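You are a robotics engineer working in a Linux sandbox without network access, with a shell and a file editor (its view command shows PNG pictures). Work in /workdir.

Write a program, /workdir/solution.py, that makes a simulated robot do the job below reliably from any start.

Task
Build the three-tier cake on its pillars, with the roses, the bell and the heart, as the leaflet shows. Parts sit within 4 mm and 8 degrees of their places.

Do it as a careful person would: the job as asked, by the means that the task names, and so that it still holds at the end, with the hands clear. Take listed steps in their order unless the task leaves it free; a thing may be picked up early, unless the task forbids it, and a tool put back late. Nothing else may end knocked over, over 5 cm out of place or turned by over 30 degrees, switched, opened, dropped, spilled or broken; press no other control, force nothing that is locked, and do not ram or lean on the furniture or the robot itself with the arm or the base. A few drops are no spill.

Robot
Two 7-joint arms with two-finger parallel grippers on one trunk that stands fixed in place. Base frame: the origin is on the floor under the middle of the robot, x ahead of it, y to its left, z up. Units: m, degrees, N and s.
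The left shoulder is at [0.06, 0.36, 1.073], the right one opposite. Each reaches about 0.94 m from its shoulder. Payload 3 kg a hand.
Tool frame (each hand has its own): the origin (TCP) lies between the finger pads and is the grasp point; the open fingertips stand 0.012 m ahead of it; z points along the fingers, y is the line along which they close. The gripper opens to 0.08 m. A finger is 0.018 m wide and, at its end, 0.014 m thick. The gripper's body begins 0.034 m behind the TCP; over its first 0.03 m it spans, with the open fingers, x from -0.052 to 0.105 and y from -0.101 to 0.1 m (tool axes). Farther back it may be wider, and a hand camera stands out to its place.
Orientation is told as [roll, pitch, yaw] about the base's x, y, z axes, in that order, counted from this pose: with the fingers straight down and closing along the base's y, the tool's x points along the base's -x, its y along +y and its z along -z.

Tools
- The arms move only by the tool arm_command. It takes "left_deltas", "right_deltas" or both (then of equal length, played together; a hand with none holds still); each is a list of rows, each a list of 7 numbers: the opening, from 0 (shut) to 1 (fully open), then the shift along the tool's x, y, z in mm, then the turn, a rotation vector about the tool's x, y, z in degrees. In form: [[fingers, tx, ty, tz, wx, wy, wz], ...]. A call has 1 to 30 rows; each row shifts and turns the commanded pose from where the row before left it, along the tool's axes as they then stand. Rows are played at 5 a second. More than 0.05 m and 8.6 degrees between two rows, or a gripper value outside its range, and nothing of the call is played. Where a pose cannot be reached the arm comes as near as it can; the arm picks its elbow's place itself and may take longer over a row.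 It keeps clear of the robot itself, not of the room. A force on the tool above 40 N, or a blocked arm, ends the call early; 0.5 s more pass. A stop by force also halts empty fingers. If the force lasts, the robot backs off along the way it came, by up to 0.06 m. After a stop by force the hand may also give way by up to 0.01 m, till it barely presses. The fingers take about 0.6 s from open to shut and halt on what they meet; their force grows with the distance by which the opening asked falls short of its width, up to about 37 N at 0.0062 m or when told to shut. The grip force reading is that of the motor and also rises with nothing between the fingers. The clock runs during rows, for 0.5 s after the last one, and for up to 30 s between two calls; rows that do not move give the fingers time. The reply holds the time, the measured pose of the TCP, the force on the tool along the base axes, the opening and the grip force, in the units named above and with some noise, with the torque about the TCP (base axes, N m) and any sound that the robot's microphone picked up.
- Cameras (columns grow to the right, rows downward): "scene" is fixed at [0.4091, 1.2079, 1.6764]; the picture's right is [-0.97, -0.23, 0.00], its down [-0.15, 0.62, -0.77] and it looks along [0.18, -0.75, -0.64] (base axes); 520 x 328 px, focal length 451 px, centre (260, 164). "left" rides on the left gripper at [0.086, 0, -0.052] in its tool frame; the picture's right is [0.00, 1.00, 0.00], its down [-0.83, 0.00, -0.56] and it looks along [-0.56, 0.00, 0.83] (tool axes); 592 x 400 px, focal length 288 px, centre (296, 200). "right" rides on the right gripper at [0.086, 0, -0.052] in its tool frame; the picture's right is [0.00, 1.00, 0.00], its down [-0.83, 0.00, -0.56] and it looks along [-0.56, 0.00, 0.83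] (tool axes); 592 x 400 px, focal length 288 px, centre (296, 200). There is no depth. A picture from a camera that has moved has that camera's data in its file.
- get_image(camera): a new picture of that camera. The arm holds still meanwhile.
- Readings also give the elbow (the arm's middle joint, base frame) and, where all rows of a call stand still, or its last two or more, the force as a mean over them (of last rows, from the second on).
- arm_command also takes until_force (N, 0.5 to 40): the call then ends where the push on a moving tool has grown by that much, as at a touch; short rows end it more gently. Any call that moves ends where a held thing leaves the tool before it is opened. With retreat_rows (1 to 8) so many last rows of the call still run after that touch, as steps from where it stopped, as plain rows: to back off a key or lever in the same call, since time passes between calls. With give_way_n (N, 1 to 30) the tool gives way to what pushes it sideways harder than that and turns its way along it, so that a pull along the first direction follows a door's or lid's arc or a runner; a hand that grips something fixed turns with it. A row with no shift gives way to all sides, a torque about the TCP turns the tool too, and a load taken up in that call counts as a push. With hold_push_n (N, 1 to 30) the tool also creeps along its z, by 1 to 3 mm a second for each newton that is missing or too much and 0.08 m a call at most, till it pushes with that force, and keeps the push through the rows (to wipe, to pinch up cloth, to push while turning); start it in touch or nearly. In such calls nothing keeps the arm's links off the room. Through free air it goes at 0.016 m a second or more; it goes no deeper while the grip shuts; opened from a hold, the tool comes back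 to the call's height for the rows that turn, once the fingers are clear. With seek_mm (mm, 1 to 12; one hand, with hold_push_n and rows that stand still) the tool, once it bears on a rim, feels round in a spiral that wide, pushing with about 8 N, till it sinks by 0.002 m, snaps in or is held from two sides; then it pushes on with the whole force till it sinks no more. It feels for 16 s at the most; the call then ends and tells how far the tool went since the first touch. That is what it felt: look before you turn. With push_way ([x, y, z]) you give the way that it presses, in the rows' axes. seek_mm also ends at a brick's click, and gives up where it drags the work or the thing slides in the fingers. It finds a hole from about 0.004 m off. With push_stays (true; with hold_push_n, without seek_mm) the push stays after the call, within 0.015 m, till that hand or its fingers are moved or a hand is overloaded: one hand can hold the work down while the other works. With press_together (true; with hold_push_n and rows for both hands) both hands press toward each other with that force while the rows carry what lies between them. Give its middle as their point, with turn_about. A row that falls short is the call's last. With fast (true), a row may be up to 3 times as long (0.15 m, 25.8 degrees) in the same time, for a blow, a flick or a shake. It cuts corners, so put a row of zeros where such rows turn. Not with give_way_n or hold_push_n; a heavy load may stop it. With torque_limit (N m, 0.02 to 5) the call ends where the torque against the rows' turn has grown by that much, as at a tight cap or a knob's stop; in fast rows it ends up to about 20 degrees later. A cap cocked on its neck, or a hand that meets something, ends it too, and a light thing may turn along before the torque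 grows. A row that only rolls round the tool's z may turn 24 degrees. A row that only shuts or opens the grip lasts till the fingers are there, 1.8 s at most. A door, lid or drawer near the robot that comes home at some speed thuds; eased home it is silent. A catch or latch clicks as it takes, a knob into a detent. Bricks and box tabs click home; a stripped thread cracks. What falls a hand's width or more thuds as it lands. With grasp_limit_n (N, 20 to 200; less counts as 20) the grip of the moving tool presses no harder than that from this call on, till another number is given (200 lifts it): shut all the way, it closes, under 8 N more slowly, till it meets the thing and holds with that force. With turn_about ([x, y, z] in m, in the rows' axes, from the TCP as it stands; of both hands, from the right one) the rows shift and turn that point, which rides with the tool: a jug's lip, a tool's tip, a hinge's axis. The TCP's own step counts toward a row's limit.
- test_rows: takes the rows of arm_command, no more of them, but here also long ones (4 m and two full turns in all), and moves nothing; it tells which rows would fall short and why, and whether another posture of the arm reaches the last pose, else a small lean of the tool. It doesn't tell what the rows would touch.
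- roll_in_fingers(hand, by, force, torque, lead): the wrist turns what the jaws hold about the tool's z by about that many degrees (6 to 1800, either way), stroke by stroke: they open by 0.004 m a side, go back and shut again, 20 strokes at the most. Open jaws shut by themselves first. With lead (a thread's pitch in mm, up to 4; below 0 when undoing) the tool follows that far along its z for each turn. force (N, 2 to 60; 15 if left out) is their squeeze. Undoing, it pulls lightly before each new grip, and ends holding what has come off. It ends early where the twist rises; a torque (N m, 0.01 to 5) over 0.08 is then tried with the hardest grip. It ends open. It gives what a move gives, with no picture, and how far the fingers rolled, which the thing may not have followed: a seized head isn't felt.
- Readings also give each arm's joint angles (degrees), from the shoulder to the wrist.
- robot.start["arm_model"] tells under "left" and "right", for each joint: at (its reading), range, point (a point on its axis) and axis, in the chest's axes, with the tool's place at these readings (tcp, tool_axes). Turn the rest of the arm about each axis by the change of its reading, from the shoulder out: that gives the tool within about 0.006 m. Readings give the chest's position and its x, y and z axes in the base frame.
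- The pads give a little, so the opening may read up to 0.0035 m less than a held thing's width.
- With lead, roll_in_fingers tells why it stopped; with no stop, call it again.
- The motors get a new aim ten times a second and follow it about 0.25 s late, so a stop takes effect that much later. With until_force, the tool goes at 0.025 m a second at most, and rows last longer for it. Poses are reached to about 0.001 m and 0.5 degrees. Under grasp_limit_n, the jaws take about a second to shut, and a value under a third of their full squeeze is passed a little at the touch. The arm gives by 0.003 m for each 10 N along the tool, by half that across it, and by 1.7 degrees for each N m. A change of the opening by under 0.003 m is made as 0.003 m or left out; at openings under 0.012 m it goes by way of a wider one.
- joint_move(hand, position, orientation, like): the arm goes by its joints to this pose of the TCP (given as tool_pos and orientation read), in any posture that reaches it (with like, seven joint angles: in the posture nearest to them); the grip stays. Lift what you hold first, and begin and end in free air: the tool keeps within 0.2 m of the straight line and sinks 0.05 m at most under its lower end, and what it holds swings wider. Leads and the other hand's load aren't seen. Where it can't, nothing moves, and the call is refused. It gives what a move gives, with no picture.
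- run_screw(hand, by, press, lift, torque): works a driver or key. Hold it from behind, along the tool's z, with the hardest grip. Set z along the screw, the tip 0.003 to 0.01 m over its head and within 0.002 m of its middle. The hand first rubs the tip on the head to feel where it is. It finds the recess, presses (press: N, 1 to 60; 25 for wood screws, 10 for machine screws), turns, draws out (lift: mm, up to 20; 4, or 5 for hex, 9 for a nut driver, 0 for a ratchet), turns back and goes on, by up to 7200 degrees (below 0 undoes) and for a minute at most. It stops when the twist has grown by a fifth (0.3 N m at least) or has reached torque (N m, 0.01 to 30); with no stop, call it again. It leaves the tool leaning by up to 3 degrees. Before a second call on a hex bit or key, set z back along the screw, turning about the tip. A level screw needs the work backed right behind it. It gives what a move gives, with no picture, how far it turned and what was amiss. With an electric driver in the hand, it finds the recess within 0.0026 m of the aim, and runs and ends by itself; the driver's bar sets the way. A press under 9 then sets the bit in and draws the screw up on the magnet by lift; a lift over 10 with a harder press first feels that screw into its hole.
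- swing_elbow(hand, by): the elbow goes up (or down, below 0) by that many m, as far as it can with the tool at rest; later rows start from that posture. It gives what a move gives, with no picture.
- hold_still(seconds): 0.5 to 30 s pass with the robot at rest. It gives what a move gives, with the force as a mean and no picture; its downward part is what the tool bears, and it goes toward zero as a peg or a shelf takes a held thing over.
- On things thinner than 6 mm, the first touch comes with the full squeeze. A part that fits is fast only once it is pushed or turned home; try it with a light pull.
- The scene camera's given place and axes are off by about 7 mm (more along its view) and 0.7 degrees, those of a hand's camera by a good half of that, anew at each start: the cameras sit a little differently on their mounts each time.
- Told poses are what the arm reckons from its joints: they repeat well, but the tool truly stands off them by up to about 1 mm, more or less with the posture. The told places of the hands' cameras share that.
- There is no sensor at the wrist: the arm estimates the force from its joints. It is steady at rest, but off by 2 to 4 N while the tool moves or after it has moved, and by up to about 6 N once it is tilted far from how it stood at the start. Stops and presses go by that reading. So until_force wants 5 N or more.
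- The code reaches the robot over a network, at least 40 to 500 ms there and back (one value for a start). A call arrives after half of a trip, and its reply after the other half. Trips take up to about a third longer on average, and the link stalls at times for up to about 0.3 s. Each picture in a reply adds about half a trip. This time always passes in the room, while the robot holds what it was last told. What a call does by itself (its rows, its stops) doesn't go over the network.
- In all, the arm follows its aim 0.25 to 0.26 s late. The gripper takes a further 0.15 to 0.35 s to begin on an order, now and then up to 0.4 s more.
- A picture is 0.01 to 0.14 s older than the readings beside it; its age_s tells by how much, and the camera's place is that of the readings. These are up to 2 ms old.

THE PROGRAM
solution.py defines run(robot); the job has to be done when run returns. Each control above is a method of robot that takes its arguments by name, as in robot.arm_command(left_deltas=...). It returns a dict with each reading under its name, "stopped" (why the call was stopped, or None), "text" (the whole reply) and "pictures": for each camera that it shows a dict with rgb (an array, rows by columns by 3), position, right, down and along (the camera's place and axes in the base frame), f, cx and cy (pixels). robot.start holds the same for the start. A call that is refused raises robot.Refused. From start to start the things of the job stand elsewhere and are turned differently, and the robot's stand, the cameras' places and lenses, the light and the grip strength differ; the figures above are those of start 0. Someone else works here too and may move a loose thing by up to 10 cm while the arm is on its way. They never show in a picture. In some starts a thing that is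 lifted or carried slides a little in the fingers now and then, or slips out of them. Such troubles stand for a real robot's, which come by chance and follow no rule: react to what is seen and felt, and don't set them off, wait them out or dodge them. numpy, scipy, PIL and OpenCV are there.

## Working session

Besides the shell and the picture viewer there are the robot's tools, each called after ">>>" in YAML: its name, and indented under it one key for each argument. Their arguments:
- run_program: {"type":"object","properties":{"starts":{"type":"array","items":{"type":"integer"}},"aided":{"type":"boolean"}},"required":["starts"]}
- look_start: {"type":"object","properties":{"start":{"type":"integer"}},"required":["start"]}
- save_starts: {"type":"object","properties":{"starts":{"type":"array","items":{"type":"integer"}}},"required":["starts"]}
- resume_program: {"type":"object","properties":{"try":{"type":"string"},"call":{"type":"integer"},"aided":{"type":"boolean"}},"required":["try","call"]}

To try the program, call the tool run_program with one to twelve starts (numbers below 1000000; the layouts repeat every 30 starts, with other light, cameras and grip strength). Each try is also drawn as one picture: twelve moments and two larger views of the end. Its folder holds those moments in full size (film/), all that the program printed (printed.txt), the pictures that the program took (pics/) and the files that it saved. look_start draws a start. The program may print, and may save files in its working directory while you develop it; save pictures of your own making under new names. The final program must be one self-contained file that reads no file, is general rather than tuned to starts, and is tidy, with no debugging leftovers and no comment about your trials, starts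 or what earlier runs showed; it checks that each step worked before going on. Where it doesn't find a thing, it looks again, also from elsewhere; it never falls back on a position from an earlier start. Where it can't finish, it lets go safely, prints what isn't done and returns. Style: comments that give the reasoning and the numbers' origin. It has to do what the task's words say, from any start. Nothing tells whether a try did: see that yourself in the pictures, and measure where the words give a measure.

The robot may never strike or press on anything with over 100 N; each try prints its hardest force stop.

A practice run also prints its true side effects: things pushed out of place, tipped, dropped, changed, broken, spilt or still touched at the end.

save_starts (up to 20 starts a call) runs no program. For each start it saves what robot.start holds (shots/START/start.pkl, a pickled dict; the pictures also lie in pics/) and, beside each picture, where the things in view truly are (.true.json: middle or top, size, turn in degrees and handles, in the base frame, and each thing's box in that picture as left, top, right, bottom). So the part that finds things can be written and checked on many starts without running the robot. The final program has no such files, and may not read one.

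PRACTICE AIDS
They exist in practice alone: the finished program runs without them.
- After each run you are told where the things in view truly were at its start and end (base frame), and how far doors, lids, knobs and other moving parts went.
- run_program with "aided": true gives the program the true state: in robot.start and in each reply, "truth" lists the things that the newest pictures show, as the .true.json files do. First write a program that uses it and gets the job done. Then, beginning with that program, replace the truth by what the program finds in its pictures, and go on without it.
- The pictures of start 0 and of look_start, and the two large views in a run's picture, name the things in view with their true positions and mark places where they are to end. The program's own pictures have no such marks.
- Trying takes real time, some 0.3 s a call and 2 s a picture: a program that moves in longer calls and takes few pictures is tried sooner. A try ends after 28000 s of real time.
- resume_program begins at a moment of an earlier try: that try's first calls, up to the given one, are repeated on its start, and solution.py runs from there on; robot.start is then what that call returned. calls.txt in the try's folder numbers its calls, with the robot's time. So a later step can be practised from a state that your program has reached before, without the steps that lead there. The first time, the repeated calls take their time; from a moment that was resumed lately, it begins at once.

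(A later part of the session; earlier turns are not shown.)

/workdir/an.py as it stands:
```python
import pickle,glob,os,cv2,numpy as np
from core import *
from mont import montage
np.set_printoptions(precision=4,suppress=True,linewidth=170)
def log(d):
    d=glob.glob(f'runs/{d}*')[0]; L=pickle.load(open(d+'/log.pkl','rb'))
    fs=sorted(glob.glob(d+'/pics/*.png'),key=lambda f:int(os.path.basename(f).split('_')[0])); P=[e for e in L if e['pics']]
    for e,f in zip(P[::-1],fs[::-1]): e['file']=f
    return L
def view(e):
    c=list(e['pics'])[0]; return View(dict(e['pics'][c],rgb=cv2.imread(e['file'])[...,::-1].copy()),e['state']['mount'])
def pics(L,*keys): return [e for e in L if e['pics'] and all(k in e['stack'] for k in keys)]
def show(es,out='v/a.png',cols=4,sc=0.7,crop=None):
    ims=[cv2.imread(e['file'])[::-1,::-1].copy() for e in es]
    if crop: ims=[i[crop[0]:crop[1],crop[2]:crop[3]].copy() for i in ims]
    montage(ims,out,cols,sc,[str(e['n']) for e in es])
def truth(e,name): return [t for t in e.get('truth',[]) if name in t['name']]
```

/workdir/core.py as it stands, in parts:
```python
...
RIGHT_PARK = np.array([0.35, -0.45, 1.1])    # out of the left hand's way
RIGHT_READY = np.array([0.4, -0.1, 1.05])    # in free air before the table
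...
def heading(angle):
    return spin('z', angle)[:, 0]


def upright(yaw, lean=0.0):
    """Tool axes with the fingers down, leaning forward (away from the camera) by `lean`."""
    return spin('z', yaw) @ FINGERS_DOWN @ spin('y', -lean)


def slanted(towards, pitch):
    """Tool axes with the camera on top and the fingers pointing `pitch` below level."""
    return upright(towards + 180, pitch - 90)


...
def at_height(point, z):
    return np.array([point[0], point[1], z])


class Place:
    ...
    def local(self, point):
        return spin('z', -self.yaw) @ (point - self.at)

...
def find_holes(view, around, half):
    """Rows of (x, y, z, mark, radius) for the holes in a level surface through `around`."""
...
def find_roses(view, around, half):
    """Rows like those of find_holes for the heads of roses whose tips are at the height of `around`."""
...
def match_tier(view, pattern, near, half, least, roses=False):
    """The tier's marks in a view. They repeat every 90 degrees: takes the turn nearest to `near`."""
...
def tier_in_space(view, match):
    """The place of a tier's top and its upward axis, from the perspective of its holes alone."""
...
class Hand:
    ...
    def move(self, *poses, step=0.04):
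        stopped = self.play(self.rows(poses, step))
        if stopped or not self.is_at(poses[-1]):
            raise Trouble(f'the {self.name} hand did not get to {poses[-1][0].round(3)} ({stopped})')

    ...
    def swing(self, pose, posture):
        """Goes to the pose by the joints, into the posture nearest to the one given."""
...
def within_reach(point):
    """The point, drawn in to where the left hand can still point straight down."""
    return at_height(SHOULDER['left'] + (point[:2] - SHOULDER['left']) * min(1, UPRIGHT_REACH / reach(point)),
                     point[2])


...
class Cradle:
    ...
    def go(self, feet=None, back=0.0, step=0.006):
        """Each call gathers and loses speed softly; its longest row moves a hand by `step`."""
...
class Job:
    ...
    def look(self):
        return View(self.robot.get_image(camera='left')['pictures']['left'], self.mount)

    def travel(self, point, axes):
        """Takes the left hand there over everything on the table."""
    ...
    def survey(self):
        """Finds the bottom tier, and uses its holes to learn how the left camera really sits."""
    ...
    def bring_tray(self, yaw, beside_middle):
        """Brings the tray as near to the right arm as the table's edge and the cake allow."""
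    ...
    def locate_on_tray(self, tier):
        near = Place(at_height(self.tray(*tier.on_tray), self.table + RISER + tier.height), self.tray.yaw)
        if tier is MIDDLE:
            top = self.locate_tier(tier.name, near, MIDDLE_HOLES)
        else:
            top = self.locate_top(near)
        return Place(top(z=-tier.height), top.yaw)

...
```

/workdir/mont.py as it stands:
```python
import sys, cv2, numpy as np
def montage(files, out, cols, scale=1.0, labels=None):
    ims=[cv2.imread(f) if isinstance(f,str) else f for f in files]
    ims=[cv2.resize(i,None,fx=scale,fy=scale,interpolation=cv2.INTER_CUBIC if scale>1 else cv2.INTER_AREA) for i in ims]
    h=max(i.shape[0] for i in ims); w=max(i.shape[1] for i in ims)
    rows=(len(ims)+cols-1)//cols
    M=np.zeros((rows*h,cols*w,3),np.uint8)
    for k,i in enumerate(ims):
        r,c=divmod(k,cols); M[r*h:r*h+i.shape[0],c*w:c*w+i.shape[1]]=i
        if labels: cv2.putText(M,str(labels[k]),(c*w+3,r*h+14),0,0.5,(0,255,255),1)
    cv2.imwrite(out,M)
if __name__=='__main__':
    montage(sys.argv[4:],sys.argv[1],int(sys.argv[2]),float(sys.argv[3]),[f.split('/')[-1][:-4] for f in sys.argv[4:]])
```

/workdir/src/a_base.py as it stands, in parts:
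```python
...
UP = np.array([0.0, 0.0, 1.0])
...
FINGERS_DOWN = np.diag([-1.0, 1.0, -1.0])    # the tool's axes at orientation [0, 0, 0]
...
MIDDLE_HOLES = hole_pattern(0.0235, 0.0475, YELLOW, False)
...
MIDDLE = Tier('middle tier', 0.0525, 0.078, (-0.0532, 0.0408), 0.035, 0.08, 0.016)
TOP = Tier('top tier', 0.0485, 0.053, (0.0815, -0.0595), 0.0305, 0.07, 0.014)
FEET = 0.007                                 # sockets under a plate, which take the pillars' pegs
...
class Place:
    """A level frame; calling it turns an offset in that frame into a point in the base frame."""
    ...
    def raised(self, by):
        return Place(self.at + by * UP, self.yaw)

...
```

>>> run_program:
  starts: [0,12,25,19]
  aided: true

```text
start 0: the program ran to its end; ended at 791 s after 550 calls; force stops 0; side effects: none; picture: runs/026_start0/film.png
truly, at the start (base frame, m): bottom cake tier middle [0.716, 0.183, 0.773], turned -87.0 degrees; middle cake tier middle [0.647, 0.536, 0.794], turned -89.0 degrees; top cake tier middle [0.783, 0.438, 0.792], turned -89.0 degrees; large sugar rose middle [0.603, -0.013, 0.766], turned -89.0 degrees; small sugar rose middle [0.66, -0.011, 0.764], turned -89.0 degrees; short pillar middle [0.776, -0.008, 0.78], turned -89.0 degrees; long pillar middle [0.836, -0.007, 0.789], turned -89.0 degrees; large sugar rose middle [0.604, -0.075, 0.766], turned -89.0 degrees; small sugar rose middle [0.661, -0.073, 0.764], turned -89.0 degrees; short pillar middle [0.777, -0.07, 0.78], turned -89.0 degrees; long pillar middle [0.837, -0.069, 0.789], turned -89.0 degrees; large sugar rose middle [0.605, -0.137, 0.766], turned -89.0 degrees; small sugar rose middle [0.662, -0.135, 0.764], turned -89.0 degrees; short pillar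 middle [0.778, -0.132, 0.78], turned -89.0 degrees; long pillar middle [0.838, -0.131, 0.789], turned -89.0 degrees; large sugar rose middle [0.607, -0.199, 0.766], turned -89.0 degrees
truly, at the end (base frame, m): bottom cake tier middle [0.716, 0.183, 0.773], turned -87.0 degrees; middle cake tier middle [0.717, 0.183, 0.868], turned -85.0 degrees; top cake tier middle [0.582, 0.332, 0.792], turned -138.0 degrees; small sugar rose middle [0.764, 0.187, 0.893], turned -86.0 degrees; short pillar middle [0.739, 0.208, 0.895], turned -176.0 degrees; large sugar rose middle [0.711, 0.255, 0.806], turned -77.0 degrees; small sugar rose middle [0.694, 0.226, 0.906], turned -78.0 degrees; short pillar middle [0.742, 0.162, 0.895], turned -86.0 degrees; large sugar rose middle [0.72, 0.111, 0.806], turned -81.0 degrees; small sugar rose middle [0.72, 0.136, 0.893], turned -86.0 degrees; short pillar middle [0.692, 0.205, 0.895], turned -86.0 degrees; long pillar middle [0.678, 0.217, 0.802], turned -86.0 degrees; large sugar rose middle [0.645, 0.179, 0.806], turned -86.0 degrees; small sugar rose middle [0.67, 0.179, 0.893], turned -86.0 degrees; short pillar middle [0.696, 0.158, 0.895], turned -177.0 degrees; heart topper middle [0.575, -0.126, 0.779], turned -94.0 degrees
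middle tier [-0.0014  0.0002 -0.0021] 1.7
missed small rose [0.     0.0475]
Stopped: the cake was not found. Not done: the top tier, the heart, putting the tray back, putting the foam back
calls 550

start 12: the program ran to its end; ended at 108 s after 97 calls; force stops 0; side effects: none; picture: runs/026_start12/film.png
truly, at the start (base frame, m): bottom cake tier middle [0.726, 0.225, 0.773], turned -86.0 degrees; middle cake tier middle [0.646, 0.594, 0.794], turned -87.0 degrees; top cake tier middle [0.786, 0.502, 0.792], turned -87.0 degrees; large sugar rose middle [0.606, 0.021, 0.766], turned -89.0 degrees; small sugar rose middle [0.663, 0.023, 0.764], turned -89.0 degrees; short pillar middle [0.779, 0.024, 0.78], turned -89.0 degrees; long pillar middle [0.839, 0.025, 0.789], turned -89.0 degrees; large sugar rose middle [0.607, -0.041, 0.766], turned -89.0 degrees; small sugar rose middle [0.664, -0.039, 0.764], turned -89.0 degrees; short pillar middle [0.78, -0.038, 0.78], turned -89.0 degrees; long pillar middle [0.84, -0.037, 0.789], turned -89.0 degrees; large sugar rose middle [0.608, -0.103, 0.766], turned -89.0 degrees; small sugar rose middle [0.665, -0.101, 0.764], turned -89.0 degrees; short pillar middle [0.781, -0.1, 0.78], turned -89.0 degrees; long pillar middle [0.841, -0.099, 0.789], turned -89.0 degrees; large sugar rose middle [0.609, -0.165, 0.766], turned -89.0 degrees
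truly, at the end (base frame, m): bottom cake tier middle [0.726, 0.226, 0.773], turned -86.0 degrees; middle cake tier middle [0.646, 0.594, 0.794], turned -87.0 degrees; top cake tier middle [0.786, 0.502, 0.792], turned -87.0 degrees; large sugar rose middle [0.798, 0.231, 0.806], turned -87.0 degrees; small sugar rose middle [0.521, 0.059, 0.764], turned -89.0 degrees; short pillar middle [0.637, 0.062, 0.78], turned -89.0 degrees; long pillar middle [0.697, 0.064, 0.789], turned -88.0 degrees; large sugar rose middle [0.465, -0.004, 0.765], turned -89.0 degrees; small sugar rose middle [0.522, -0.003, 0.764], turned -89.0 degrees; short pillar middle [0.639, 0.0, 0.78], turned -89.0 degrees; long pillar middle [0.697, 0.002, 0.79], turned -88.0 degrees; large sugar rose middle [0.468, -0.067, 0.766], turned -89.0 degrees; small sugar rose middle [0.524, -0.065, 0.764], turned -89.0 degrees; short pillar middle [0.641, -0.062, 0.78], turned -89.0 degrees; long pillar middle [0.699, -0.059, 0.79], turned -89.0 degrees; large sugar rose middle [0.469, -0.129, 0.766], turned -88.0 degrees
Stopped: no large rose. Not done: the large roses, the long pillars, the middle tier, the small roses, the short pillars, the top tier, the heart, putting the tray back, putting the foam back
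calls 97

start 25: the program ran to its end; ended at 384 s after 300 calls; force stops 0; side effects: none; picture: runs/026_start25/film.png
truly, at the start (base frame, m): bottom cake tier middle [0.765, 0.182, 0.773], turned -88.0 degrees; middle cake tier middle [0.718, 0.537, 0.794], turned -76.0 degrees; top cake tier middle [0.874, 0.473, 0.792], turned -76.0 degrees; large sugar rose middle [0.596, -0.003, 0.766], turned -90.0 degrees; small sugar rose middle [0.653, -0.002, 0.764], turned -90.0 degrees; short pillar middle [0.769, -0.002, 0.78], turned -90.0 degrees; long pillar middle [0.829, -0.002, 0.789], turned -90.0 degrees; large sugar rose middle [0.596, -0.065, 0.766], turned -90.0 degrees; small sugar rose middle [0.653, -0.064, 0.764], turned -90.0 degrees; short pillar middle [0.769, -0.064, 0.78], turned -90.0 degrees; long pillar middle [0.829, -0.064, 0.789], turned -90.0 degrees; large sugar rose middle [0.596, -0.127, 0.766], turned -90.0 degrees; small sugar rose middle [0.653, -0.126, 0.764], turned -90.0 degrees; short pillar middle [0.769, -0.126, 0.78], turned -90.0 degrees; long pillar middle [0.829, -0.126, 0.789], turned -90.0 degrees; large sugar rose middle [0.596, -0.189, 0.766], turned -90.0 degrees
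truly, at the end (base frame, m): bottom cake tier middle [0.765, 0.182, 0.773], turned -88.0 degrees; middle cake tier middle [0.515, 0.373, 0.794], turned -56.0 degrees; top cake tier middle [0.683, 0.366, 0.792], turned -56.0 degrees; large sugar rose middle [0.837, 0.184, 0.806], turned -88.0 degrees; small sugar rose middle [0.563, 0.07, 0.764], turned -105.0 degrees; short pillar middle [0.676, 0.038, 0.78], turned -105.0 degrees; long pillar middle [0.799, 0.219, 0.802], turned -89.0 degrees; large sugar rose middle [0.762, 0.253, 0.806], turned -74.0 degrees; small sugar rose middle [0.547, 0.009, 0.764], turned -105.0 degrees; short pillar middle [0.659, -0.021, 0.78], turned -105.0 degrees; long pillar middle [0.803, 0.147, 0.802], turned -88.0 degrees; large sugar rose middle [0.767, 0.109, 0.806], turned -88.0 degrees; small sugar rose middle [0.531, -0.05, 0.764], turned -105.0 degrees; short pillar middle [0.643, -0.081, 0.78], turned -105.0 degrees; long pillar middle [0.727, 0.216, 0.802], turned -88.0 degrees; large sugar rose middle [0.693, 0.178, 0.806], turned -88.0 degrees
Stopped: the cake was not found. Not done: the middle tier, the small roses, the short pillars, the top tier, the heart, putting the tray back, putting the foam back
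calls 300

start 19: the program ran to its end; ended at 404 s after 309 calls; force stops 0; side effects: none; picture: runs/026_start19/film.png
truly, at the start (base frame, m): bottom cake tier middle [0.745, 0.204, 0.773], turned -76.0 degrees; middle cake tier middle [0.664, 0.59, 0.794], turned -80.0 degrees; top cake tier middle [0.815, 0.515, 0.792], turned -80.0 degrees; large sugar rose middle [0.601, -0.017, 0.766], turned -92.0 degrees; small sugar rose middle [0.659, -0.019, 0.764], turned -92.0 degrees; short pillar middle [0.775, -0.022, 0.78], turned -92.0 degrees; long pillar middle [0.834, -0.024, 0.789], turned -92.0 degrees; large sugar rose middle [0.599, -0.079, 0.766], turned -92.0 degrees; small sugar rose middle [0.657, -0.081, 0.764], turned -92.0 degrees; short pillar middle [0.772, -0.084, 0.78], turned -92.0 degrees; long pillar middle [0.832, -0.086, 0.789], turned -92.0 degrees; large sugar rose middle [0.597, -0.141, 0.766], turned -92.0 degrees; small sugar rose middle [0.654, -0.142, 0.764], turned -92.0 degrees; short pillar middle [0.77, -0.146, 0.78], turned -92.0 degrees; long pillar middle [0.83, -0.148, 0.789], turned -92.0 degrees; large sugar rose middle [0.595, -0.203, 0.766], turned -92.0 degrees
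truly, at the end (base frame, m): bottom cake tier middle [0.745, 0.204, 0.773], turned -76.0 degrees; middle cake tier middle [0.51, 0.411, 0.794], turned -55.0 degrees; top cake tier middle [0.678, 0.405, 0.792], turned -55.0 degrees; large sugar rose middle [0.815, 0.221, 0.806], turned -77.0 degrees; small sugar rose middle [0.523, 0.024, 0.764], turned -92.0 degrees; short pillar middle [0.64, 0.021, 0.78], turned -92.0 degrees; long pillar middle [0.772, 0.248, 0.802], turned -77.0 degrees; large sugar rose middle [0.728, 0.274, 0.806], turned -76.0 degrees; small sugar rose middle [0.522, -0.037, 0.764], turned -92.0 degrees; short pillar middle [0.638, -0.041, 0.78], turned -92.0 degrees; long pillar middle [0.788, 0.177, 0.802], turned -76.0 degrees; large sugar rose middle [0.762, 0.134, 0.806], turned -77.0 degrees; small sugar rose middle [0.52, -0.099, 0.764], turned -92.0 degrees; short pillar middle [0.636, -0.103, 0.78], turned -92.0 degrees; long pillar middle [0.701, 0.23, 0.802], turned -76.0 degrees; large sugar rose middle [0.675, 0.187, 0.806], turned -77.0 degrees
Stopped: the cake was not found. Not done: the middle tier, the small roses, the short pillars, the top tier, the heart, putting the tray back, putting the foam back
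calls 309
```

```bash
cd /workdir; cat > q.py <<'E'
from an import *
es=[]
for d in ('026_start0','026_start25','026_start19'):
    L=log(d); e=pics(L,'check_cake'); e=e[-5:]; es+=e[:2]
    for x in e[:2]:
        v=view(x); near=Place(*x['state']['cake']); print(d,x['n'],len(find_holes(v,near.at,0.3)),find_roses(v,near.at-UP*0.0225,0.3)[:,3:].round(4).tolist())
L=log('026_start12'); es+=pics(L)[-3:]; print([(e['n'],e.get('left_width'),e.get('stopped')) for e in L[-6:]])
show(es,cols=3,sc=0.7)
E
python3 q.py
```

```text
026_start0 542 8 [[3.0, 0.0125], [3.0, 0.012], [3.0, 0.013], [3.0, 0.0134]]
026_start0 544 9 [[3.0, 0.0123], [3.0, 0.0119], [3.0, 0.0127], [3.0, 0.0129]]
026_start25 292 2 [[2.0, 0.0172], [2.0, 0.0169], [2.0, 0.0175]]
026_start25 294 5 [[2.0, 0.0166], [2.0, 0.0176], [2.0, 0.0165], [2.0, 0.018]]
026_start19 301 1 [[2.0, 0.0171], [2.0, 0.0169], [2.0, 0.0177]]
026_start19 303 6 [[2.0, 0.0164], [2.0, 0.0176], [2.0, 0.0165], [2.0, 0.018]]
[(92, 0.0481, None), (93, 0.0481, None), (94, 0.0481, None), (95, 0.0481, None), (96, None, None), (97, 0.0481, None)]
```

View /workdir/v/a.png

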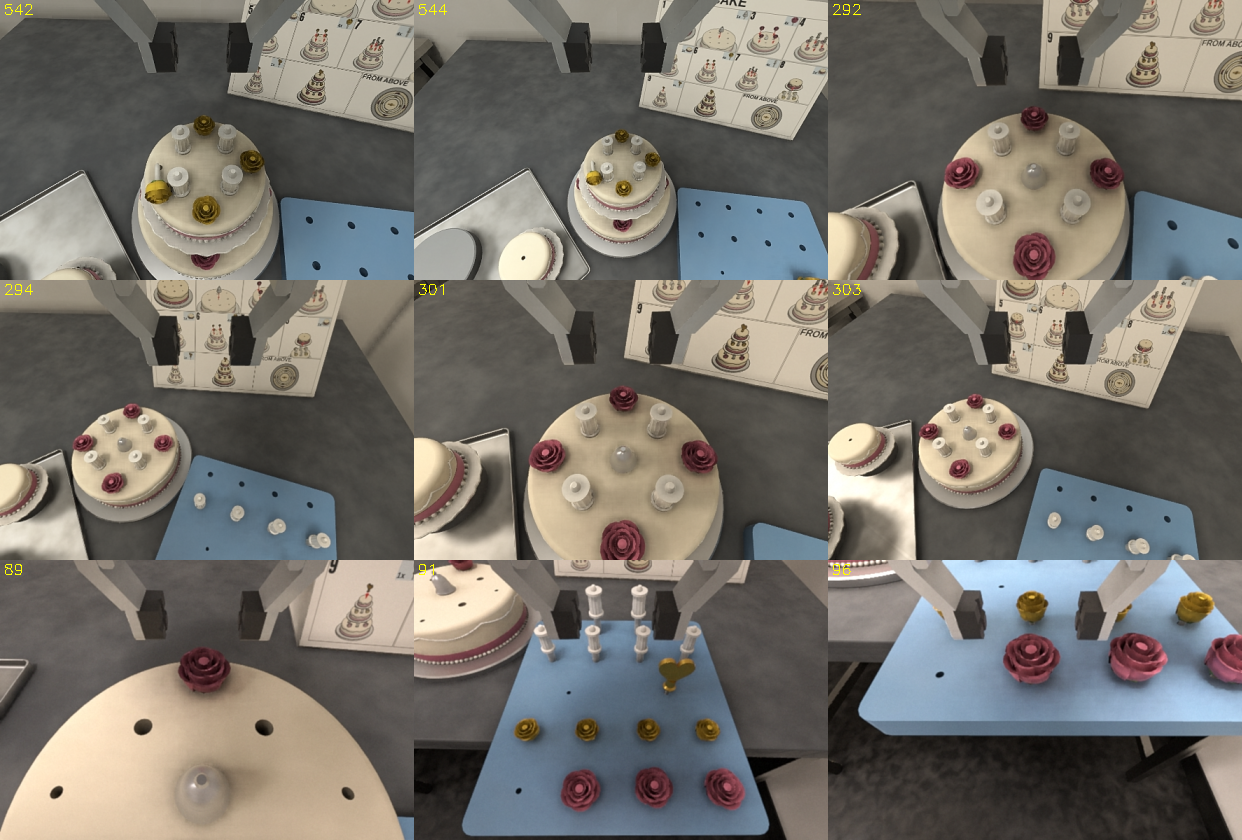

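```bash
cd /workdir; cat > q.py <<'E'
from an import *
L=log('026_start12')
for e in L[-7:]: print(e['n'],e['stack'][:2],e.get('left_tool_pos'),e.get('left_orientation'),e.get('left_force'),e.get('left_joint angles'),len(e['kw'].get('left_deltas',[])))
print(L[-1]['text'][:700]); print(Place(*L[-1]['state']['foam'])(*L[-1]['loc']['slot'],0.019))
L=log('026_start0')
es=[e for e in L if e['loc'].get('part')=='small rose' and abs(e['loc']['hole'][1]-0.0475)<1e-4]
for e in es:
    t=min(truth(e,'small sugar'),key=lambda t:np.linalg.norm(t['centre']-e['hand'][0]),default=None)
    print(e['n'],e['stack'][:2],e.get('left_tool_pos'),e.get('left_force'),e.get('left_width'),(e.get('stopped') or '')[:20],t and (t['centre'],t['tilt']))
print(Place(*es[-1]['state']['cake'])(0,0.0475))
show([e for e in es if e['pics']][1:],cols=3,sc=0.7)
for e in L:
    if 'cradle' in e and 'play' not in e['stack'] and e['call']=='arm_command' and truth(e,'middle'):
        t=truth(e,'middle')[0]; a=e['cradle']
        print(e['n'],t['centre'],t['yaw'],t['tilt'],e['left_tool_pos'],np.round(e['right_joint angles']).astype(int),(e['stopped'] or '')[:20])
E
python3 q.py
```

```text
91 ['look', 'locate'] None None None None 0
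92 ['move', 'grasp'] [0.4653, -0.0041, 0.8071] [-0.2, -0.2, 1.4] [-0.9, 0.6, -1.2] [7.8, 30.9, 31.7, 126.2, -32.2, 30.5, 65.6] 6
93 ['move', 'settle'] [0.4654, -0.0049, 0.8068] [0.3, 0.0, 1.9] [-1.3, 0.5, -1.1] [8.3, 31.1, 31.6, 125.8, -32.0, 31.3, 66.0] 1
94 ['move', 'settle'] [0.4652, -0.0049, 0.8068] [-0.2, -0.2, 1.4] [-1.3, -0.1, -1.0] [8.0, 31.0, 31.6, 126.2, -32.2, 30.4, 65.6] 1
95 ['move', 'settle'] [0.4657, -0.0034, 0.8069] [0.0, 0.2, 1.4] [-0.7, -0.7, -1.3] [7.6, 31.0, 31.9, 126.0, -31.7, 31.0, 65.0] 1
96 ['look', 'grasp'] None None None None 0
97 ['feel', 'grasp'] [0.4641, -0.0052, 0.7799] [0.0, 0.2, 1.4] [-0.1, 0.6, -1.2] [10.4, 34.5, 28.8, 124.9, -34.4, 28.6, 67.2] 6
clock: 108.2
left_tool_pos: [0.4641, -0.0052, 0.7799]
left_orientation: [0.0, 0.2, 1.4]
left_force: [-0.1, 0.6, -1.2]
left_wrist_torque: [-0.1, 0.0, 0.15]
left_width: 0.0481
left_grasp_force: 0.0
left_joint angles: [10.4, 34.5, 28.8, 124.9, -34.4, 28.6, 67.2]
left_elbow: [0.288, 0.2779, 1.2919]
right_tool_pos: [0.3502, -0.4499, 1.1002]
right_orientation: [0.0, 0.0, 0.0]
right_force: [0.5, -0.6, 0.0]
right_wrist_torque: [0.19, 0.05, 0.31]
right_width: 0.0801
right_grasp_force: 0.1
right_joint angles: [-4.4, -47.8, -10.8, 155.0, -8.4, 72.5, -9.2]
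right_elbow: [-0.1201, -0.3621, 1.345]
left joints allow a turn about the tool's z of: [290.0, -110.0]
chest position: [-0.0001, 0.0001, 1.073]
chest
[ 0.4652 -0.0045  0.7791]
360 ['move', 'travel'] [0.5182, -0.0584, 0.91] [-0.9, 1.8, -0.7] 0.03  ([0.763, 0.187, 0.893], 0)
361 ['look', 'locate'] None None None  ([0.518, -0.089, 0.764], 0)
362 ['move', 'grasp'] [0.5213, -0.0252, 0.8032] [-0.7, 0.9, 0.7] 0.04  ([0.518, -0.089, 0.764], 0)
363 ['move', 'settle'] [0.5212, -0.0268, 0.8032] [0.1, 0.5, -0.1] 0.04  ([0.522, -0.026, 0.764], 2)
364 ['look', 'grasp'] None None None  ([0.522, -0.026, 0.764], 2)
365 ['feel', 'grasp'] [0.5215, -0.027, 0.7777] [-0.5, 1.2, 0.1] 0.04  ([0.522, -0.026, 0.764], 2)
366 ['move', 'settle'] [0.5215, -0.0272, 0.7764] [0.2, 1.2, -0.4] 0.04  ([0.522, -0.026, 0.764], 2)
367 ['move', 'settle'] [0.5215, -0.0256, 0.7774] [-0.1, 1.6, -0.4] 0.04  ([0.522, -0.026, 0.764], 2)
368 ['move', 'settle'] [0.5205, -0.0273, 0.7776] [-0.2, 2.3, 0.0] 0.04  ([0.522, -0.026, 0.764], 2)
369 ['grip', 'grasp'] [0.5205, -0.0272, 0.7775] [-0.1, 2.4, 0.1] 0.0218  ([0.521, -0.027, 0.764], 2)
370 ['look', 'set_part'] None None None  ([0.521, -0.027, 0.764], 2)
371 ['move', 'shift'] [0.5204, -0.0273, 0.8071] [0.9, 1.7, -1.3] 0.0218  ([0.521, -0.027, 0.793], 2)
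372 ['look', 'set_part'] None None None  ([0.521, -0.027, 0.793], 2)
373 ['move', 'travel'] [0.7129, 0.2313, 0.937] [-0.5, 0.3, 1.4] 0.0218  ([0.518, -0.089, 0.764], 0)
374 ['move', 'settle'] [0.711, 0.2317, 0.9346] [-0.4, 0.3, 0.3] 0.0218  ([0.712, 0.232, 0.921], 3)
375 ['move', 'settle'] [0.7122, 0.2318, 0.9356] [-0.5, 0.7, -0.4] 0.0218  ([0.713, 0.232, 0.922], 3)
376 ['move', 'settle'] [0.7122, 0.2316, 0.9355] [1.1, 0.2, -0.4] 0.0218  ([0.713, 0.232, 0.922], 3)
377 ['look', 'insert'] None None None  ([0.713, 0.232, 0.922], 3)
378 ['move', 'settle'] [0.7133, 0.232, 0.928] [-0.3, -0.2, -0.9] 0.0218  ([0.714, 0.232, 0.915], 2)
379 ['feel', 'insert'] [0.7136, 0.2322, 0.9269] [-0.4, -0.6, -0.3] 0.0218 stopped in row 4 (le ([0.714, 0.232, 0.914], 2)
380 ['grip', 'let_go'] [0.7137, 0.2323, 0.9269] [-0.7, 0.0, -1.2] 0.03  ([0.686, 0.224, 0.912], 115)
381 ['move', 'shift'] [0.7136, 0.2324, 0.9628] [-0.5, 0.5, -0.8] 0.03  ([0.686, 0.224, 0.912], 115)
382 ['look', 'insert'] None None None  ([0.686, 0.224, 0.912], 115)
[0.7121 0.2319 0.8912]
300 [0.507, 0.408, 0.794] -56.0 0 [0.4478, 0.5261, 1.0004] [ -6 -48 -10 155  -8  72 -10] 
302 [0.507, 0.408, 0.794] -56.0 0 [0.4484, 0.5255, 0.8965] [ 12 -21  25 142  10  58  30] 
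304 [0.507, 0.408, 0.794] -56.0 0 [0.4488, 0.5259, 0.8138] [  37   59   12   90  -55  -20 -156] 
305 [0.507, 0.408, 0.794] -56.0 0 [0.465, 0.4915, 0.7819] [  34   70   22   77  -59  -12 -159] 
307 [0.507, 0.408, 0.794] -56.0 0 [0.475, 0.4695, 0.7629] [  32   78   29   68  -60   -6 -166] 
309 [0.507, 0.408, 0.805] -56.0 1 [0.475, 0.47, 0.7763] [  32   76   30   70  -60   -6 -165] 
311 [0.507, 0.408, 0.902] -55.0 1 [0.4749, 0.4697, 0.8738] [  27   65   35   80  -60   -1 -164] 
313 [0.578, 0.333, 0.903] -65.0 2 [0.557, 0.3994, 0.8738] [  31   55   17   86  -60  -10 -147] 
314 [0.649, 0.257, 0.903] -74.0 3 [0.6391, 0.3268, 0.8747] [  37   51    0   91  -53  -17 -140] 
315 [0.719, 0.179, 0.902] -84.0 3 [0.7222, 0.2514, 0.8743] [  38   51   -8   92  -48  -19 -136] 
317 [0.719, 0.178, 0.875] -84.0 1 [0.7217, 0.2517, 0.8471] [  40   54  -10   92  -42  -21 -141] 
319 [0.716, 0.184, 0.874] -87.0 2 [0.7233, 0.2576, 0.8472] [  46   54  -15   92  -35  -21 -140] 
321 [0.715, 0.185, 0.866] -86.0 2 [0.7232, 0.2573, 0.837] [  46   56  -15   92  -35  -21 -140] 
323 [0.714, 0.184, 0.868] -87.0 0 [0.7265, 0.2805, 0.8567] [  49   51  -19   99  -34  -24 -140] 
325 [0.714, 0.184, 0.868] -87.0 0 [0.7392, 0.3714, 0.9339] [  60   31  -29  125  -33  -29 -144] 
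326 [0.714, 0.184, 0.868] -87.0 0 [0.7392, 0.3715, 0.9336] [  56   24  -26  125  -40  -22 -141] 
328 [0.714, 0.184, 0.868] -87.0 0 [0.7391, 0.3716, 0.9336] [ -6 -48 -10 156  -8  72 -10] 
329 [0.714, 0.184, 0.868] -87.0 0 [0.7391, 0.3713, 0.9834] [ -6 -48 -10 155  -8  72 -10] 
```

View /workdir/v/a.png

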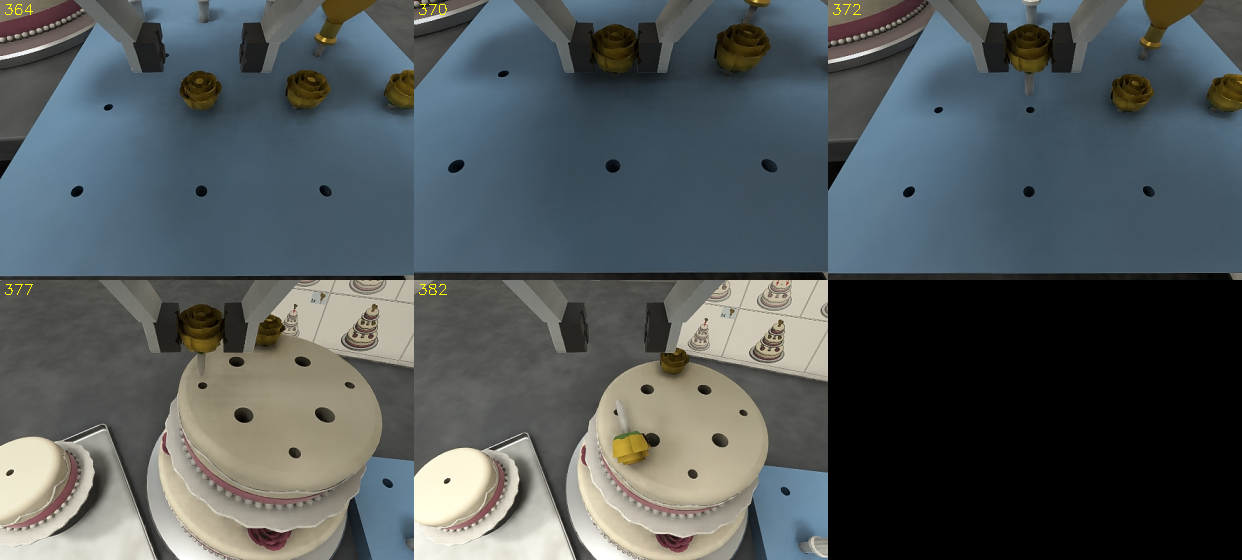

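```bash
cd /workdir; cat >> an.py <<'E'
def pose(e,h): return np.array(e[h+'_tool_pos']),Rotation.from_euler('xyz',e[h+'_orientation'],degrees=True).as_matrix()@FINGERS_DOWN
def cradle_report(d,name):
    L=log(d)
    for e,f in zip(L,L[1:]):
        if 'cradle' in e and 'cradle' in f and e['stack'][0]=='go' and e['loc']['tier'].startswith(name) and truth(e,name+' cake'):
            t=truth(e,name+' cake')[0]; aims=f['cradle'][3]; o=''
            for h,a in zip(('left','right'),aims):
                p,R=pose(e,h); o+=f" {h[0]} {((p-a[0])*1000).round(1)} {np.degrees(Rotation.from_matrix(a[1].T@R).magnitude()):.1f} F{np.round(e[h+'_force']).astype(int)}"
            tier=MIDDLE if name=='middle' else TOP; rim=np.sqrt(tier.plate**2-tier.opening**2/4); a=aims[0]; z=a[1][:,2]*[1,1,0]; z/=np.linalg.norm(z)
            c=a[0]+a[1]@[0.009,0,0.012-tier.under+f['cradle'][2]]+rim*z+UP*(tier.height/2-FEET)
            print(e['n'],((t['centre']-c)*1000).round().astype(int),t['yaw'],t['tilt'],o,'j6',round(e['right_joint angles'][5]),(e['stopped'] or '')[:30])
E
python3 -c "
from an import *
cradle_report('026_start0','middle')
L=log('026_start0'); show(pics(L,'sight_tier')[1:7],cols=3,sc=0.7)"
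```

```text
304 [2 0 3] -56.0 0  l [ 0.3 -0.1 -0.4] 0.2 F[ 0  2 -2] r [0.  0.1 0. ] 0.1 F[-2  1  1] j6 -20 
305 [2 0 3] -56.0 0  l [-0.   0.1 -0.2] 0.2 F[ 2  4 -1] r [-0.2  0.5  0.2] 0.1 F[-1  1  0] j6 -12 
307 [2 1 3] -56.0 0  l [ 0.1 -0.3  0.1] 0.2 F[ 1  4 -1] r [-0.2 -0.1  0.1] 0.2 F[-2  0  0] j6 -6 
309 [2 1 0] -56.0 1  l [ 0.1  0.2 -0.5] 0.3 F[ 0  4 -3] r [ 0.6 -0.3 -0.6] 0.3 F[-4  1 -1] j6 -6 
311 [2 1 0] -55.0 1  l [-0.  -0.1  0. ] 0.3 F[ 0  5 -4] r [ 0.4  0.4 -0.8] 0.4 F[-2  0 -1] j6 -1 
313 [3 1 1] -65.0 2  l [ 0.6 -0.2  0. ] 0.3 F[ 0  2 -2] r [-0.2  0.4 -0.2] 0.2 F[-2  0  0] j6 -10 
314 [ 4 -1  1] -74.0 3  l [ 0.6 -0.5  0.9] 0.2 F[ 2  4 -4] r [ 0.4  0.5 -0.9] 0.1 F[-3  1 -2] j6 -17 
315 [ 4 -4  0] -84.0 3  l [ 1.4 -1.3  0.5] 0.2 F[ 2  2 -2] r [ 0.7  0.9 -1.2] 0.4 F[-2  2 -1] j6 -19 
317 [ 4 -5  0] -84.0 1  l [ 0.9 -1.   0.3] 0.2 F[ 2  1 -1] r [ 0.4  0.7 -0.2] 0.4 F[-3 -1 -1] j6 -21 
319 [ 4 -6 -1] -87.0 2  l [ 1.2 -1.2  0.4] 0.5 F[ 2  2 -3] r [ 0.6  0.4 -0.7] 0.4 F[-3  0 -1] j6 -21 
321 [ 3 -5  1] -86.0 2  l [ 1.1 -1.5  0.7] 0.4 F[ 1  2 -1] r [0.3 0.9 1.3] 0.4 F[-2  1  5] j6 -21 
323 [ 2 -6  3] -87.0 0  l [ 1.1 -1.   1.1] 0.4 F[ 2  2 -1] r [1.  0.4 0.3] 0.1 F[-2  2  0] j6 -24 
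325 [ 2 -6  3] -87.0 0  l [ 0.8 -1.1  1.2] 0.1 F[1 2 0] r [0.2 1.  0.3] 0.2 F[-1  0 -1] j6 -29 
```

View /workdir/v/a.png

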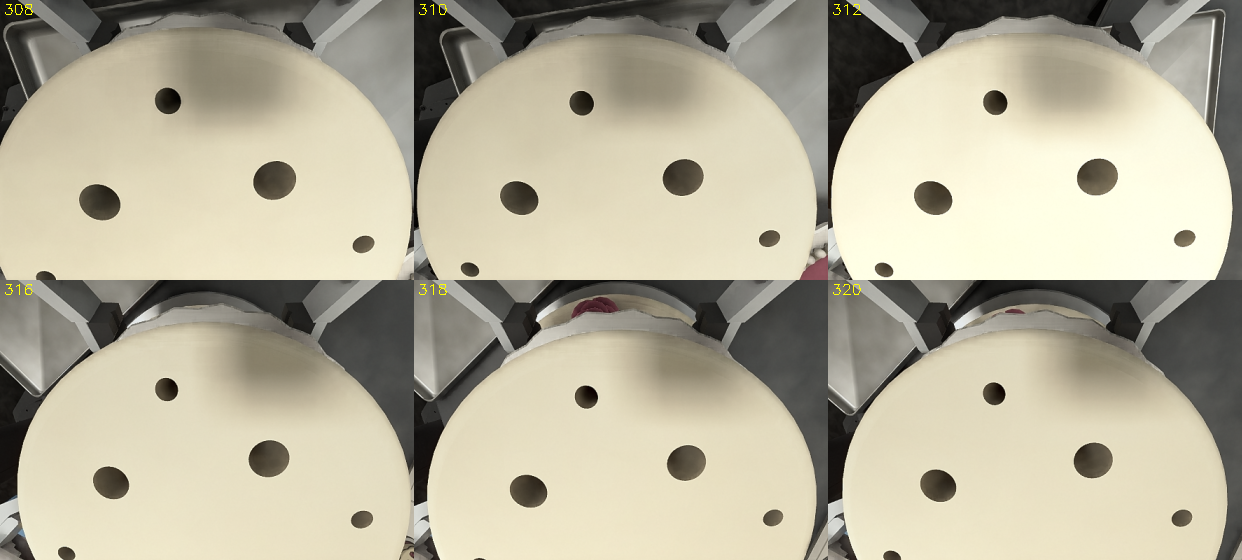

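```bash
cd /workdir; python3 -c "
from an import *
L=log('026_start0')
for n in (319,321,323,334):
    e=L[n-1]; print(n,e.get('right_tool_pos'),e.get('right_wrist_torque'),e.get('left_wrist_torque'))
    for t in e['truth']:
        if any(k in t['name'] for k in ('large','long','bottom','middle','bell')): print('   ',t['name'][:6],t['centre'],t['tilt'],t['foot_top_z'],end='')
    print()
"; ls runs/026_start0/film; cat runs/026_start0/calls.txt | sed -n 318,324p
```

```text
319 [0.6609, 0.1437, 0.8461] [-0.05, 0.31, -0.1] [-0.16, 0.2, 0.03]
    bottom [0.716, 0.183, 0.773] 0 [0.74, 0.807]    middle [0.716, 0.184, 0.874] 2 [0.844, 0.905]    large  [0.788, 0.188, 0.806] 0 [0.785, 0.828]    long p [0.749, 0.221, 0.802] 0 [0.757, 0.848]    large  [0.711, 0.255, 0.806] 0 [0.785, 0.828]    long p [0.754, 0.149, 0.802] 0 [0.757, 0.848]    large  [0.72, 0.111, 0.806] 0 [0.785, 0.828]    long p [0.678, 0.216, 0.802] 0 [0.757, 0.848]    large  [0.644, 0.179, 0.806] 0 [0.785, 0.828]
321 [0.6606, 0.1442, 0.8376] [-0.04, 0.5, 0.1] [-0.2, 0.04, -0.02]
    bottom [0.716, 0.183, 0.771] 0 [0.738, 0.805]    middle [0.715, 0.185, 0.866] 2 [0.837, 0.895]    large  [0.788, 0.188, 0.802] 0 [0.781, 0.824]    long p [0.749, 0.221, 0.798] 0 [0.753, 0.844]    large  [0.711, 0.255, 0.802] 0 [0.781, 0.824]    long p [0.754, 0.149, 0.798] 0 [0.753, 0.844]    large  [0.72, 0.111, 0.802] 0 [0.781, 0.824]    long p [0.678, 0.217, 0.798] 0 [0.753, 0.844]    large  [0.644, 0.179, 0.802] 0 [0.781, 0.824]
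323 [0.6442, 0.1284, 0.8559] [-0.07, 0.12, -0.04] [-0.18, 0.27, -0.08]
    bottom [0.716, 0.183, 0.773] 0 [0.74, 0.807]    middle [0.714, 0.184, 0.868] 0 [0.842, 0.895]    large  [0.788, 0.188, 0.806] 0 [0.785, 0.828]    long p [0.749, 0.221, 0.802] 0 [0.757, 0.848]    large  [0.711, 0.255, 0.806] 0 [0.785, 0.828]    long p [0.753, 0.149, 0.802] 0 [0.757, 0.848]    large  [0.72, 0.111, 0.806] 0 [0.785, 0.828]    long p [0.678, 0.218, 0.802] 0 [0.757, 0.848]    large  [0.644, 0.179, 0.806] 0 [0.785, 0.828]
334 None None None
    bottom [0.716, 0.183, 0.773] 0 [0.74, 0.807]    middle [0.714, 0.184, 0.868] 0 [0.842, 0.895]    large  [0.788, 0.188, 0.806] 0 [0.785, 0.828]    long p [0.749, 0.221, 0.802] 0 [0.757, 0.848]    large  [0.711, 0.255, 0.806] 0 [0.785, 0.828]    long p [0.753, 0.149, 0.802] 0 [0.757, 0.848]    large  [0.72, 0.111, 0.806] 0 [0.785, 0.828]    long p [0.678, 0.218, 0.802] 0 [0.757, 0.848]    large  [0.644, 0.179, 0.806] 0 [0.785, 0.828]
00_0s.png
01_33s.png
02_58s.png
03_94s.png
04_140s.png
05_198s.png
06_248s.png
07_344s.png
08_484s.png
09_633s.png
10_702s.png
11_791s.png
318 457.7 s get_image
319 460.6 s arm_command
320 460.8 s get_image
321 463.7 s arm_command
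322 464.0 s get_image
323 466.6 s arm_command
324 466.9 s get_image
```

View /workdir/runs/026_start0/film.png

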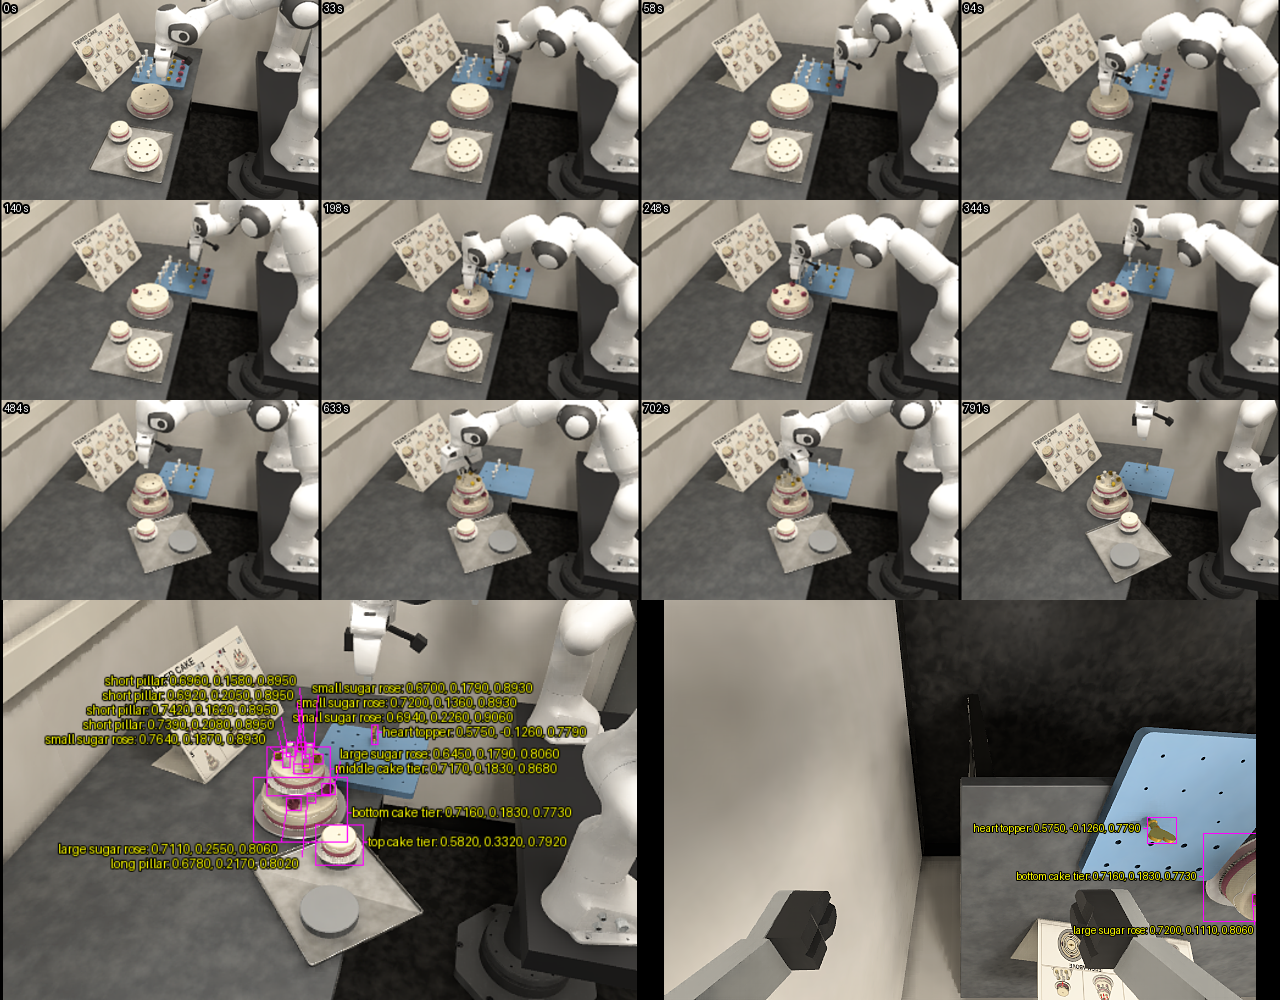

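```bash
cd /workdir; python3 -c "
from an import *
L=log('026_start0')
print(L[378]['stopped'])
for e in pics(L,'sight_tier'):
    v=view(e); f=Place(*e['cradle'][:2]); m=match_tier(v,MIDDLE_HOLES,f.raised(0.0525),0.08,4); top,ax=tier_in_space(v,m)
    pl=top.at-0.0455*ax; hl=L[e['n']-2]; o=''
    for h in ('left','right'):
        p,R=pose(hl,h)
        for s in (-1,1):
            # where the rim passes the finger's inner face
            th=np.radians(np.arange(0,360,0.1)); u=np.cross(ax,[1,0,0]);u/=np.linalg.norm(u); w=np.cross(ax,u)
            P=(pl+0.078*(np.cos(th)[:,None]*u+np.sin(th)[:,None]*w)-p)@R; k=np.argmin(abs(P[:,1]-s*0.04)+(P[:,2]>0.04))
            o+=f'  {h[0]}{s}: a={12-P[k,2]*1000:.1f} x={P[k,0]*1000:.1f}'
    print(e['n'],len(m.seen),np.degrees(ax[:2]).round(1),round(top.yaw-f.yaw,1),((pl-f(z=FEET))*1000).round(1),o)
"
```

```text
stopped in row 4 (left hand): the force on the tool changed by as much as was asked; the commanded pose now lies on the row's line, as far along as the tool got
306 4 [-0.1 -0.1] 0.2 [ 0.2 -0.7  2.9]   l-1: a=-12.7 x=12.2  l1: a=-12.6 x=11.6  r-1: a=-11.9 x=10.5  r1: a=-11.0 x=10.0
308 4 [-0.1 -0.1] 0.0 [-0.3 -0.1  3.1]   l-1: a=18.3 x=11.3  l1: a=18.1 x=10.9  r-1: a=17.9 x=10.9  r1: a=17.7 x=11.3
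310 5 [-0.7 -0.9] 0.5 [ 0.5 -0.2 -0.8]   l-1: a=16.4 x=10.2  l1: a=15.1 x=8.9  r-1: a=14.9 x=7.5  r1: a=15.1 x=8.4
312 5 [-0.9 -0.8] 0.8 [ 0.8 -0.4 -0.6]   l-1: a=16.2 x=9.7  l1: a=14.5 x=8.6  r-1: a=15.4 x=7.4  r1: a=16.3 x=8.2
316 4 [-3.3  1.2] 3.1 [ 4.  -4.8 -0.6]   l-1: a=14.8 x=9.9  l1: a=9.0 x=8.7  r-1: a=11.5 x=7.6  r1: a=20.4 x=6.4
318 4 [-0.   1.1] 3.1 [ 2.5 -6.3 -0.7]   l-1: a=11.5 x=9.8  l1: a=9.6 x=11.4  r-1: a=15.0 x=9.0  r1: a=22.0 x=5.4
320 4 [-1.2  1.8] 3.3 [ 2.2 -6.6 -1.8]   l-1: a=10.7 x=9.6  l1: a=7.9 x=8.8  r-1: a=13.5 x=7.4  r1: a=21.7 x=5.2
322 4 [-0.3  1.6] 3.6 [ 1.  -6.1 -0.1]   l-1: a=11.2 x=10.2  l1: a=10.4 x=9.6  r-1: a=15.0 x=7.4  r1: a=22.0 x=5.0
324 4 [-0.2  0. ] 3.2 [ 0.6 -6.5  3. ]   l-1: a=-16.9 x=14.4  l1: a=-17.1 x=13.8  r-1: a=-11.1 x=9.8  r1: a=-6.4 x=6.0
```

```bash
cd /workdir; cat > exp2.py <<'E'

class Cr(Cradle):
    def poses(s,feet,back):
        tier=s.tier; rim=np.sqrt(tier.plate**2-tier.opening**2/4); out=[]; a,inn=tier.under
        for t in s.turns:
            ax=slanted(feet.yaw+t,s.PITCH); k=inn-min(back,inn+0.002 if inn else 0)
            out.append((feet(z=FEET)-(rim-k)*heading(feet.yaw+t)-ax@[0.009,0,0.012-a+back-(inn-k)],ax))
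        return out
class R:
    def __init__(s,r): s.r=r; s.start=r.start; s.Refused=r.Refused
    def __getattr__(s,n):
        def f(**kw):
            s.rep=getattr(s.r,n)(**kw)
            if s.rep.get('stopped') and 'until_force' not in kw: print('STOP',s.rep['stopped'][:50])
            if 'left_force' in s.rep: s.mv=s.rep
            return s.rep
        return f
def run(robot):
    robot=R(robot); job=Job(robot); job.survey(); job.bring_tray(35,True)
    def show(c,tag):
        job.look(); t=[t for t in robot.rep['truth'] if t['name']==c.tier.name.replace(' ',' cake ')][0]; f=c.feet; m=robot.mv
        print(' ',tag,(f.local(t['centre']-UP*c.tier.height/2)*1000).round().astype(int),round(t['yaw']+90-f.yaw),'t',t['tilt'],'F',[int(np.linalg.norm(h.force)) for h in c.hands],'j6',round(m['right_joint angles'][5]),end=';')
        return Place(t['centre']-UP*c.tier.height/2,t['yaw']+90)
    for tier0,seatz,post,confs in CONF:
        if tier0 is TOP: job.bring_tray(15-min(65,66-job.cake.yaw),False)
        home=feet=job.locate_on_tray(tier0); seat=Place(at_height(job.cake.at,seatz),job.cake.yaw); first=True
        for i,(turns,g,under,pitch,step) in enumerate(confs):
            print('\n',tier0.name,turns,g,under,pitch,step); Cr.PITCH=pitch
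            tier=tier0._replace(opening=g,under=under); c=Cr((job.left,job.right),tier,turns,feet.raised(0.08),0.08)
            job.left.opening=job.right.opening=g
            if first:
                job.travel(at_height(c.aims[0][0],1.0),upright(feet.yaw+turns[0]+180)); job.right.move((RIGHT_READY,upright(0))); first=False
            job.left.swing(c.aims[0],post[0]); job.right.swing(c.aims[1],post[1])
            c.go(feet.raised(-0.002),0.08,0.03); c.go(back=0.02,step=0.02); c.go(step=0.004); show(c,'in')
            c.go(feet.raised(0.012),step=0.003); up=Place(at_height(feet.at,seatz+0.035),feet.yaw)
            c.go(up,step=step); show(c,'up'); c.go(seat.raised(0.035),step=step); show(c,'there')
            if i==len(confs)-1 and tier0 is MIDDLE:
                c.go(Place(at_height(seat.at,0.83),seat.yaw)); c.go(back=0.15,step=0.01); c.go(c.feet.raised(0.05),0.15,0.02)
                job.right.swing((RIGHT_READY,upright(0)),job.right.first_posture); job.right.move((RIGHT_PARK,upright(0)))
                job.left.swing((within_reach(job.left.at),upright(60)),job.left.first_posture); job.cake=job.cake.raised(0.06); break
            c.go(Place(at_height(home.at,up.at[2]),home.yaw),step=step); t=show(c,'back')
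            off=at_height(c.feet.at-t.at,0); c.go(Place(home.at+off+0.012*UP,home.yaw),step=0.01); c.go(c.feet.raised(-0.014),step=0.003)
            c.go(back=0.02); t=show(c,'down'); feet=Place(at_height(t.at,home.at[2]),t.yaw)
            c.go(back=0.08,step=0.02); c.go(c.feet.raised(0.08),0.08,0.03)
PM=([-41, 30, 9, 134, 72, 48, 22], [29, 80, 40, 66, -60, 9, -180]); PT=([-12, 49, -5, 94, 40, 80, 25], [55, 76, -2, 51, -72, 18, -91])
CONF=[(MIDDLE,0.8415,PM,[((-98,42),0.08,(0.013,0),40,0.006),((-98,42),0.08,(0.013,0),40,0.015),((-98,42),0.08,(0.0185,0.003),45,0.012),((-98,42),0.08,(0.0185,0.003),40,0.012)]),
      (TOP,0.9255,PT,[((-100,63),0.08,(0.0185,0.002),45,0.012),((-100,63),0.08,(0.014,0),40,0.012),((-100,63),0.07,(0.014,0),40,0.012),((-100,63),0.07,(0.014,0),40,0.005)])]
E
cat core.py exp2.py > solution.py
```

```text
(no output)
```

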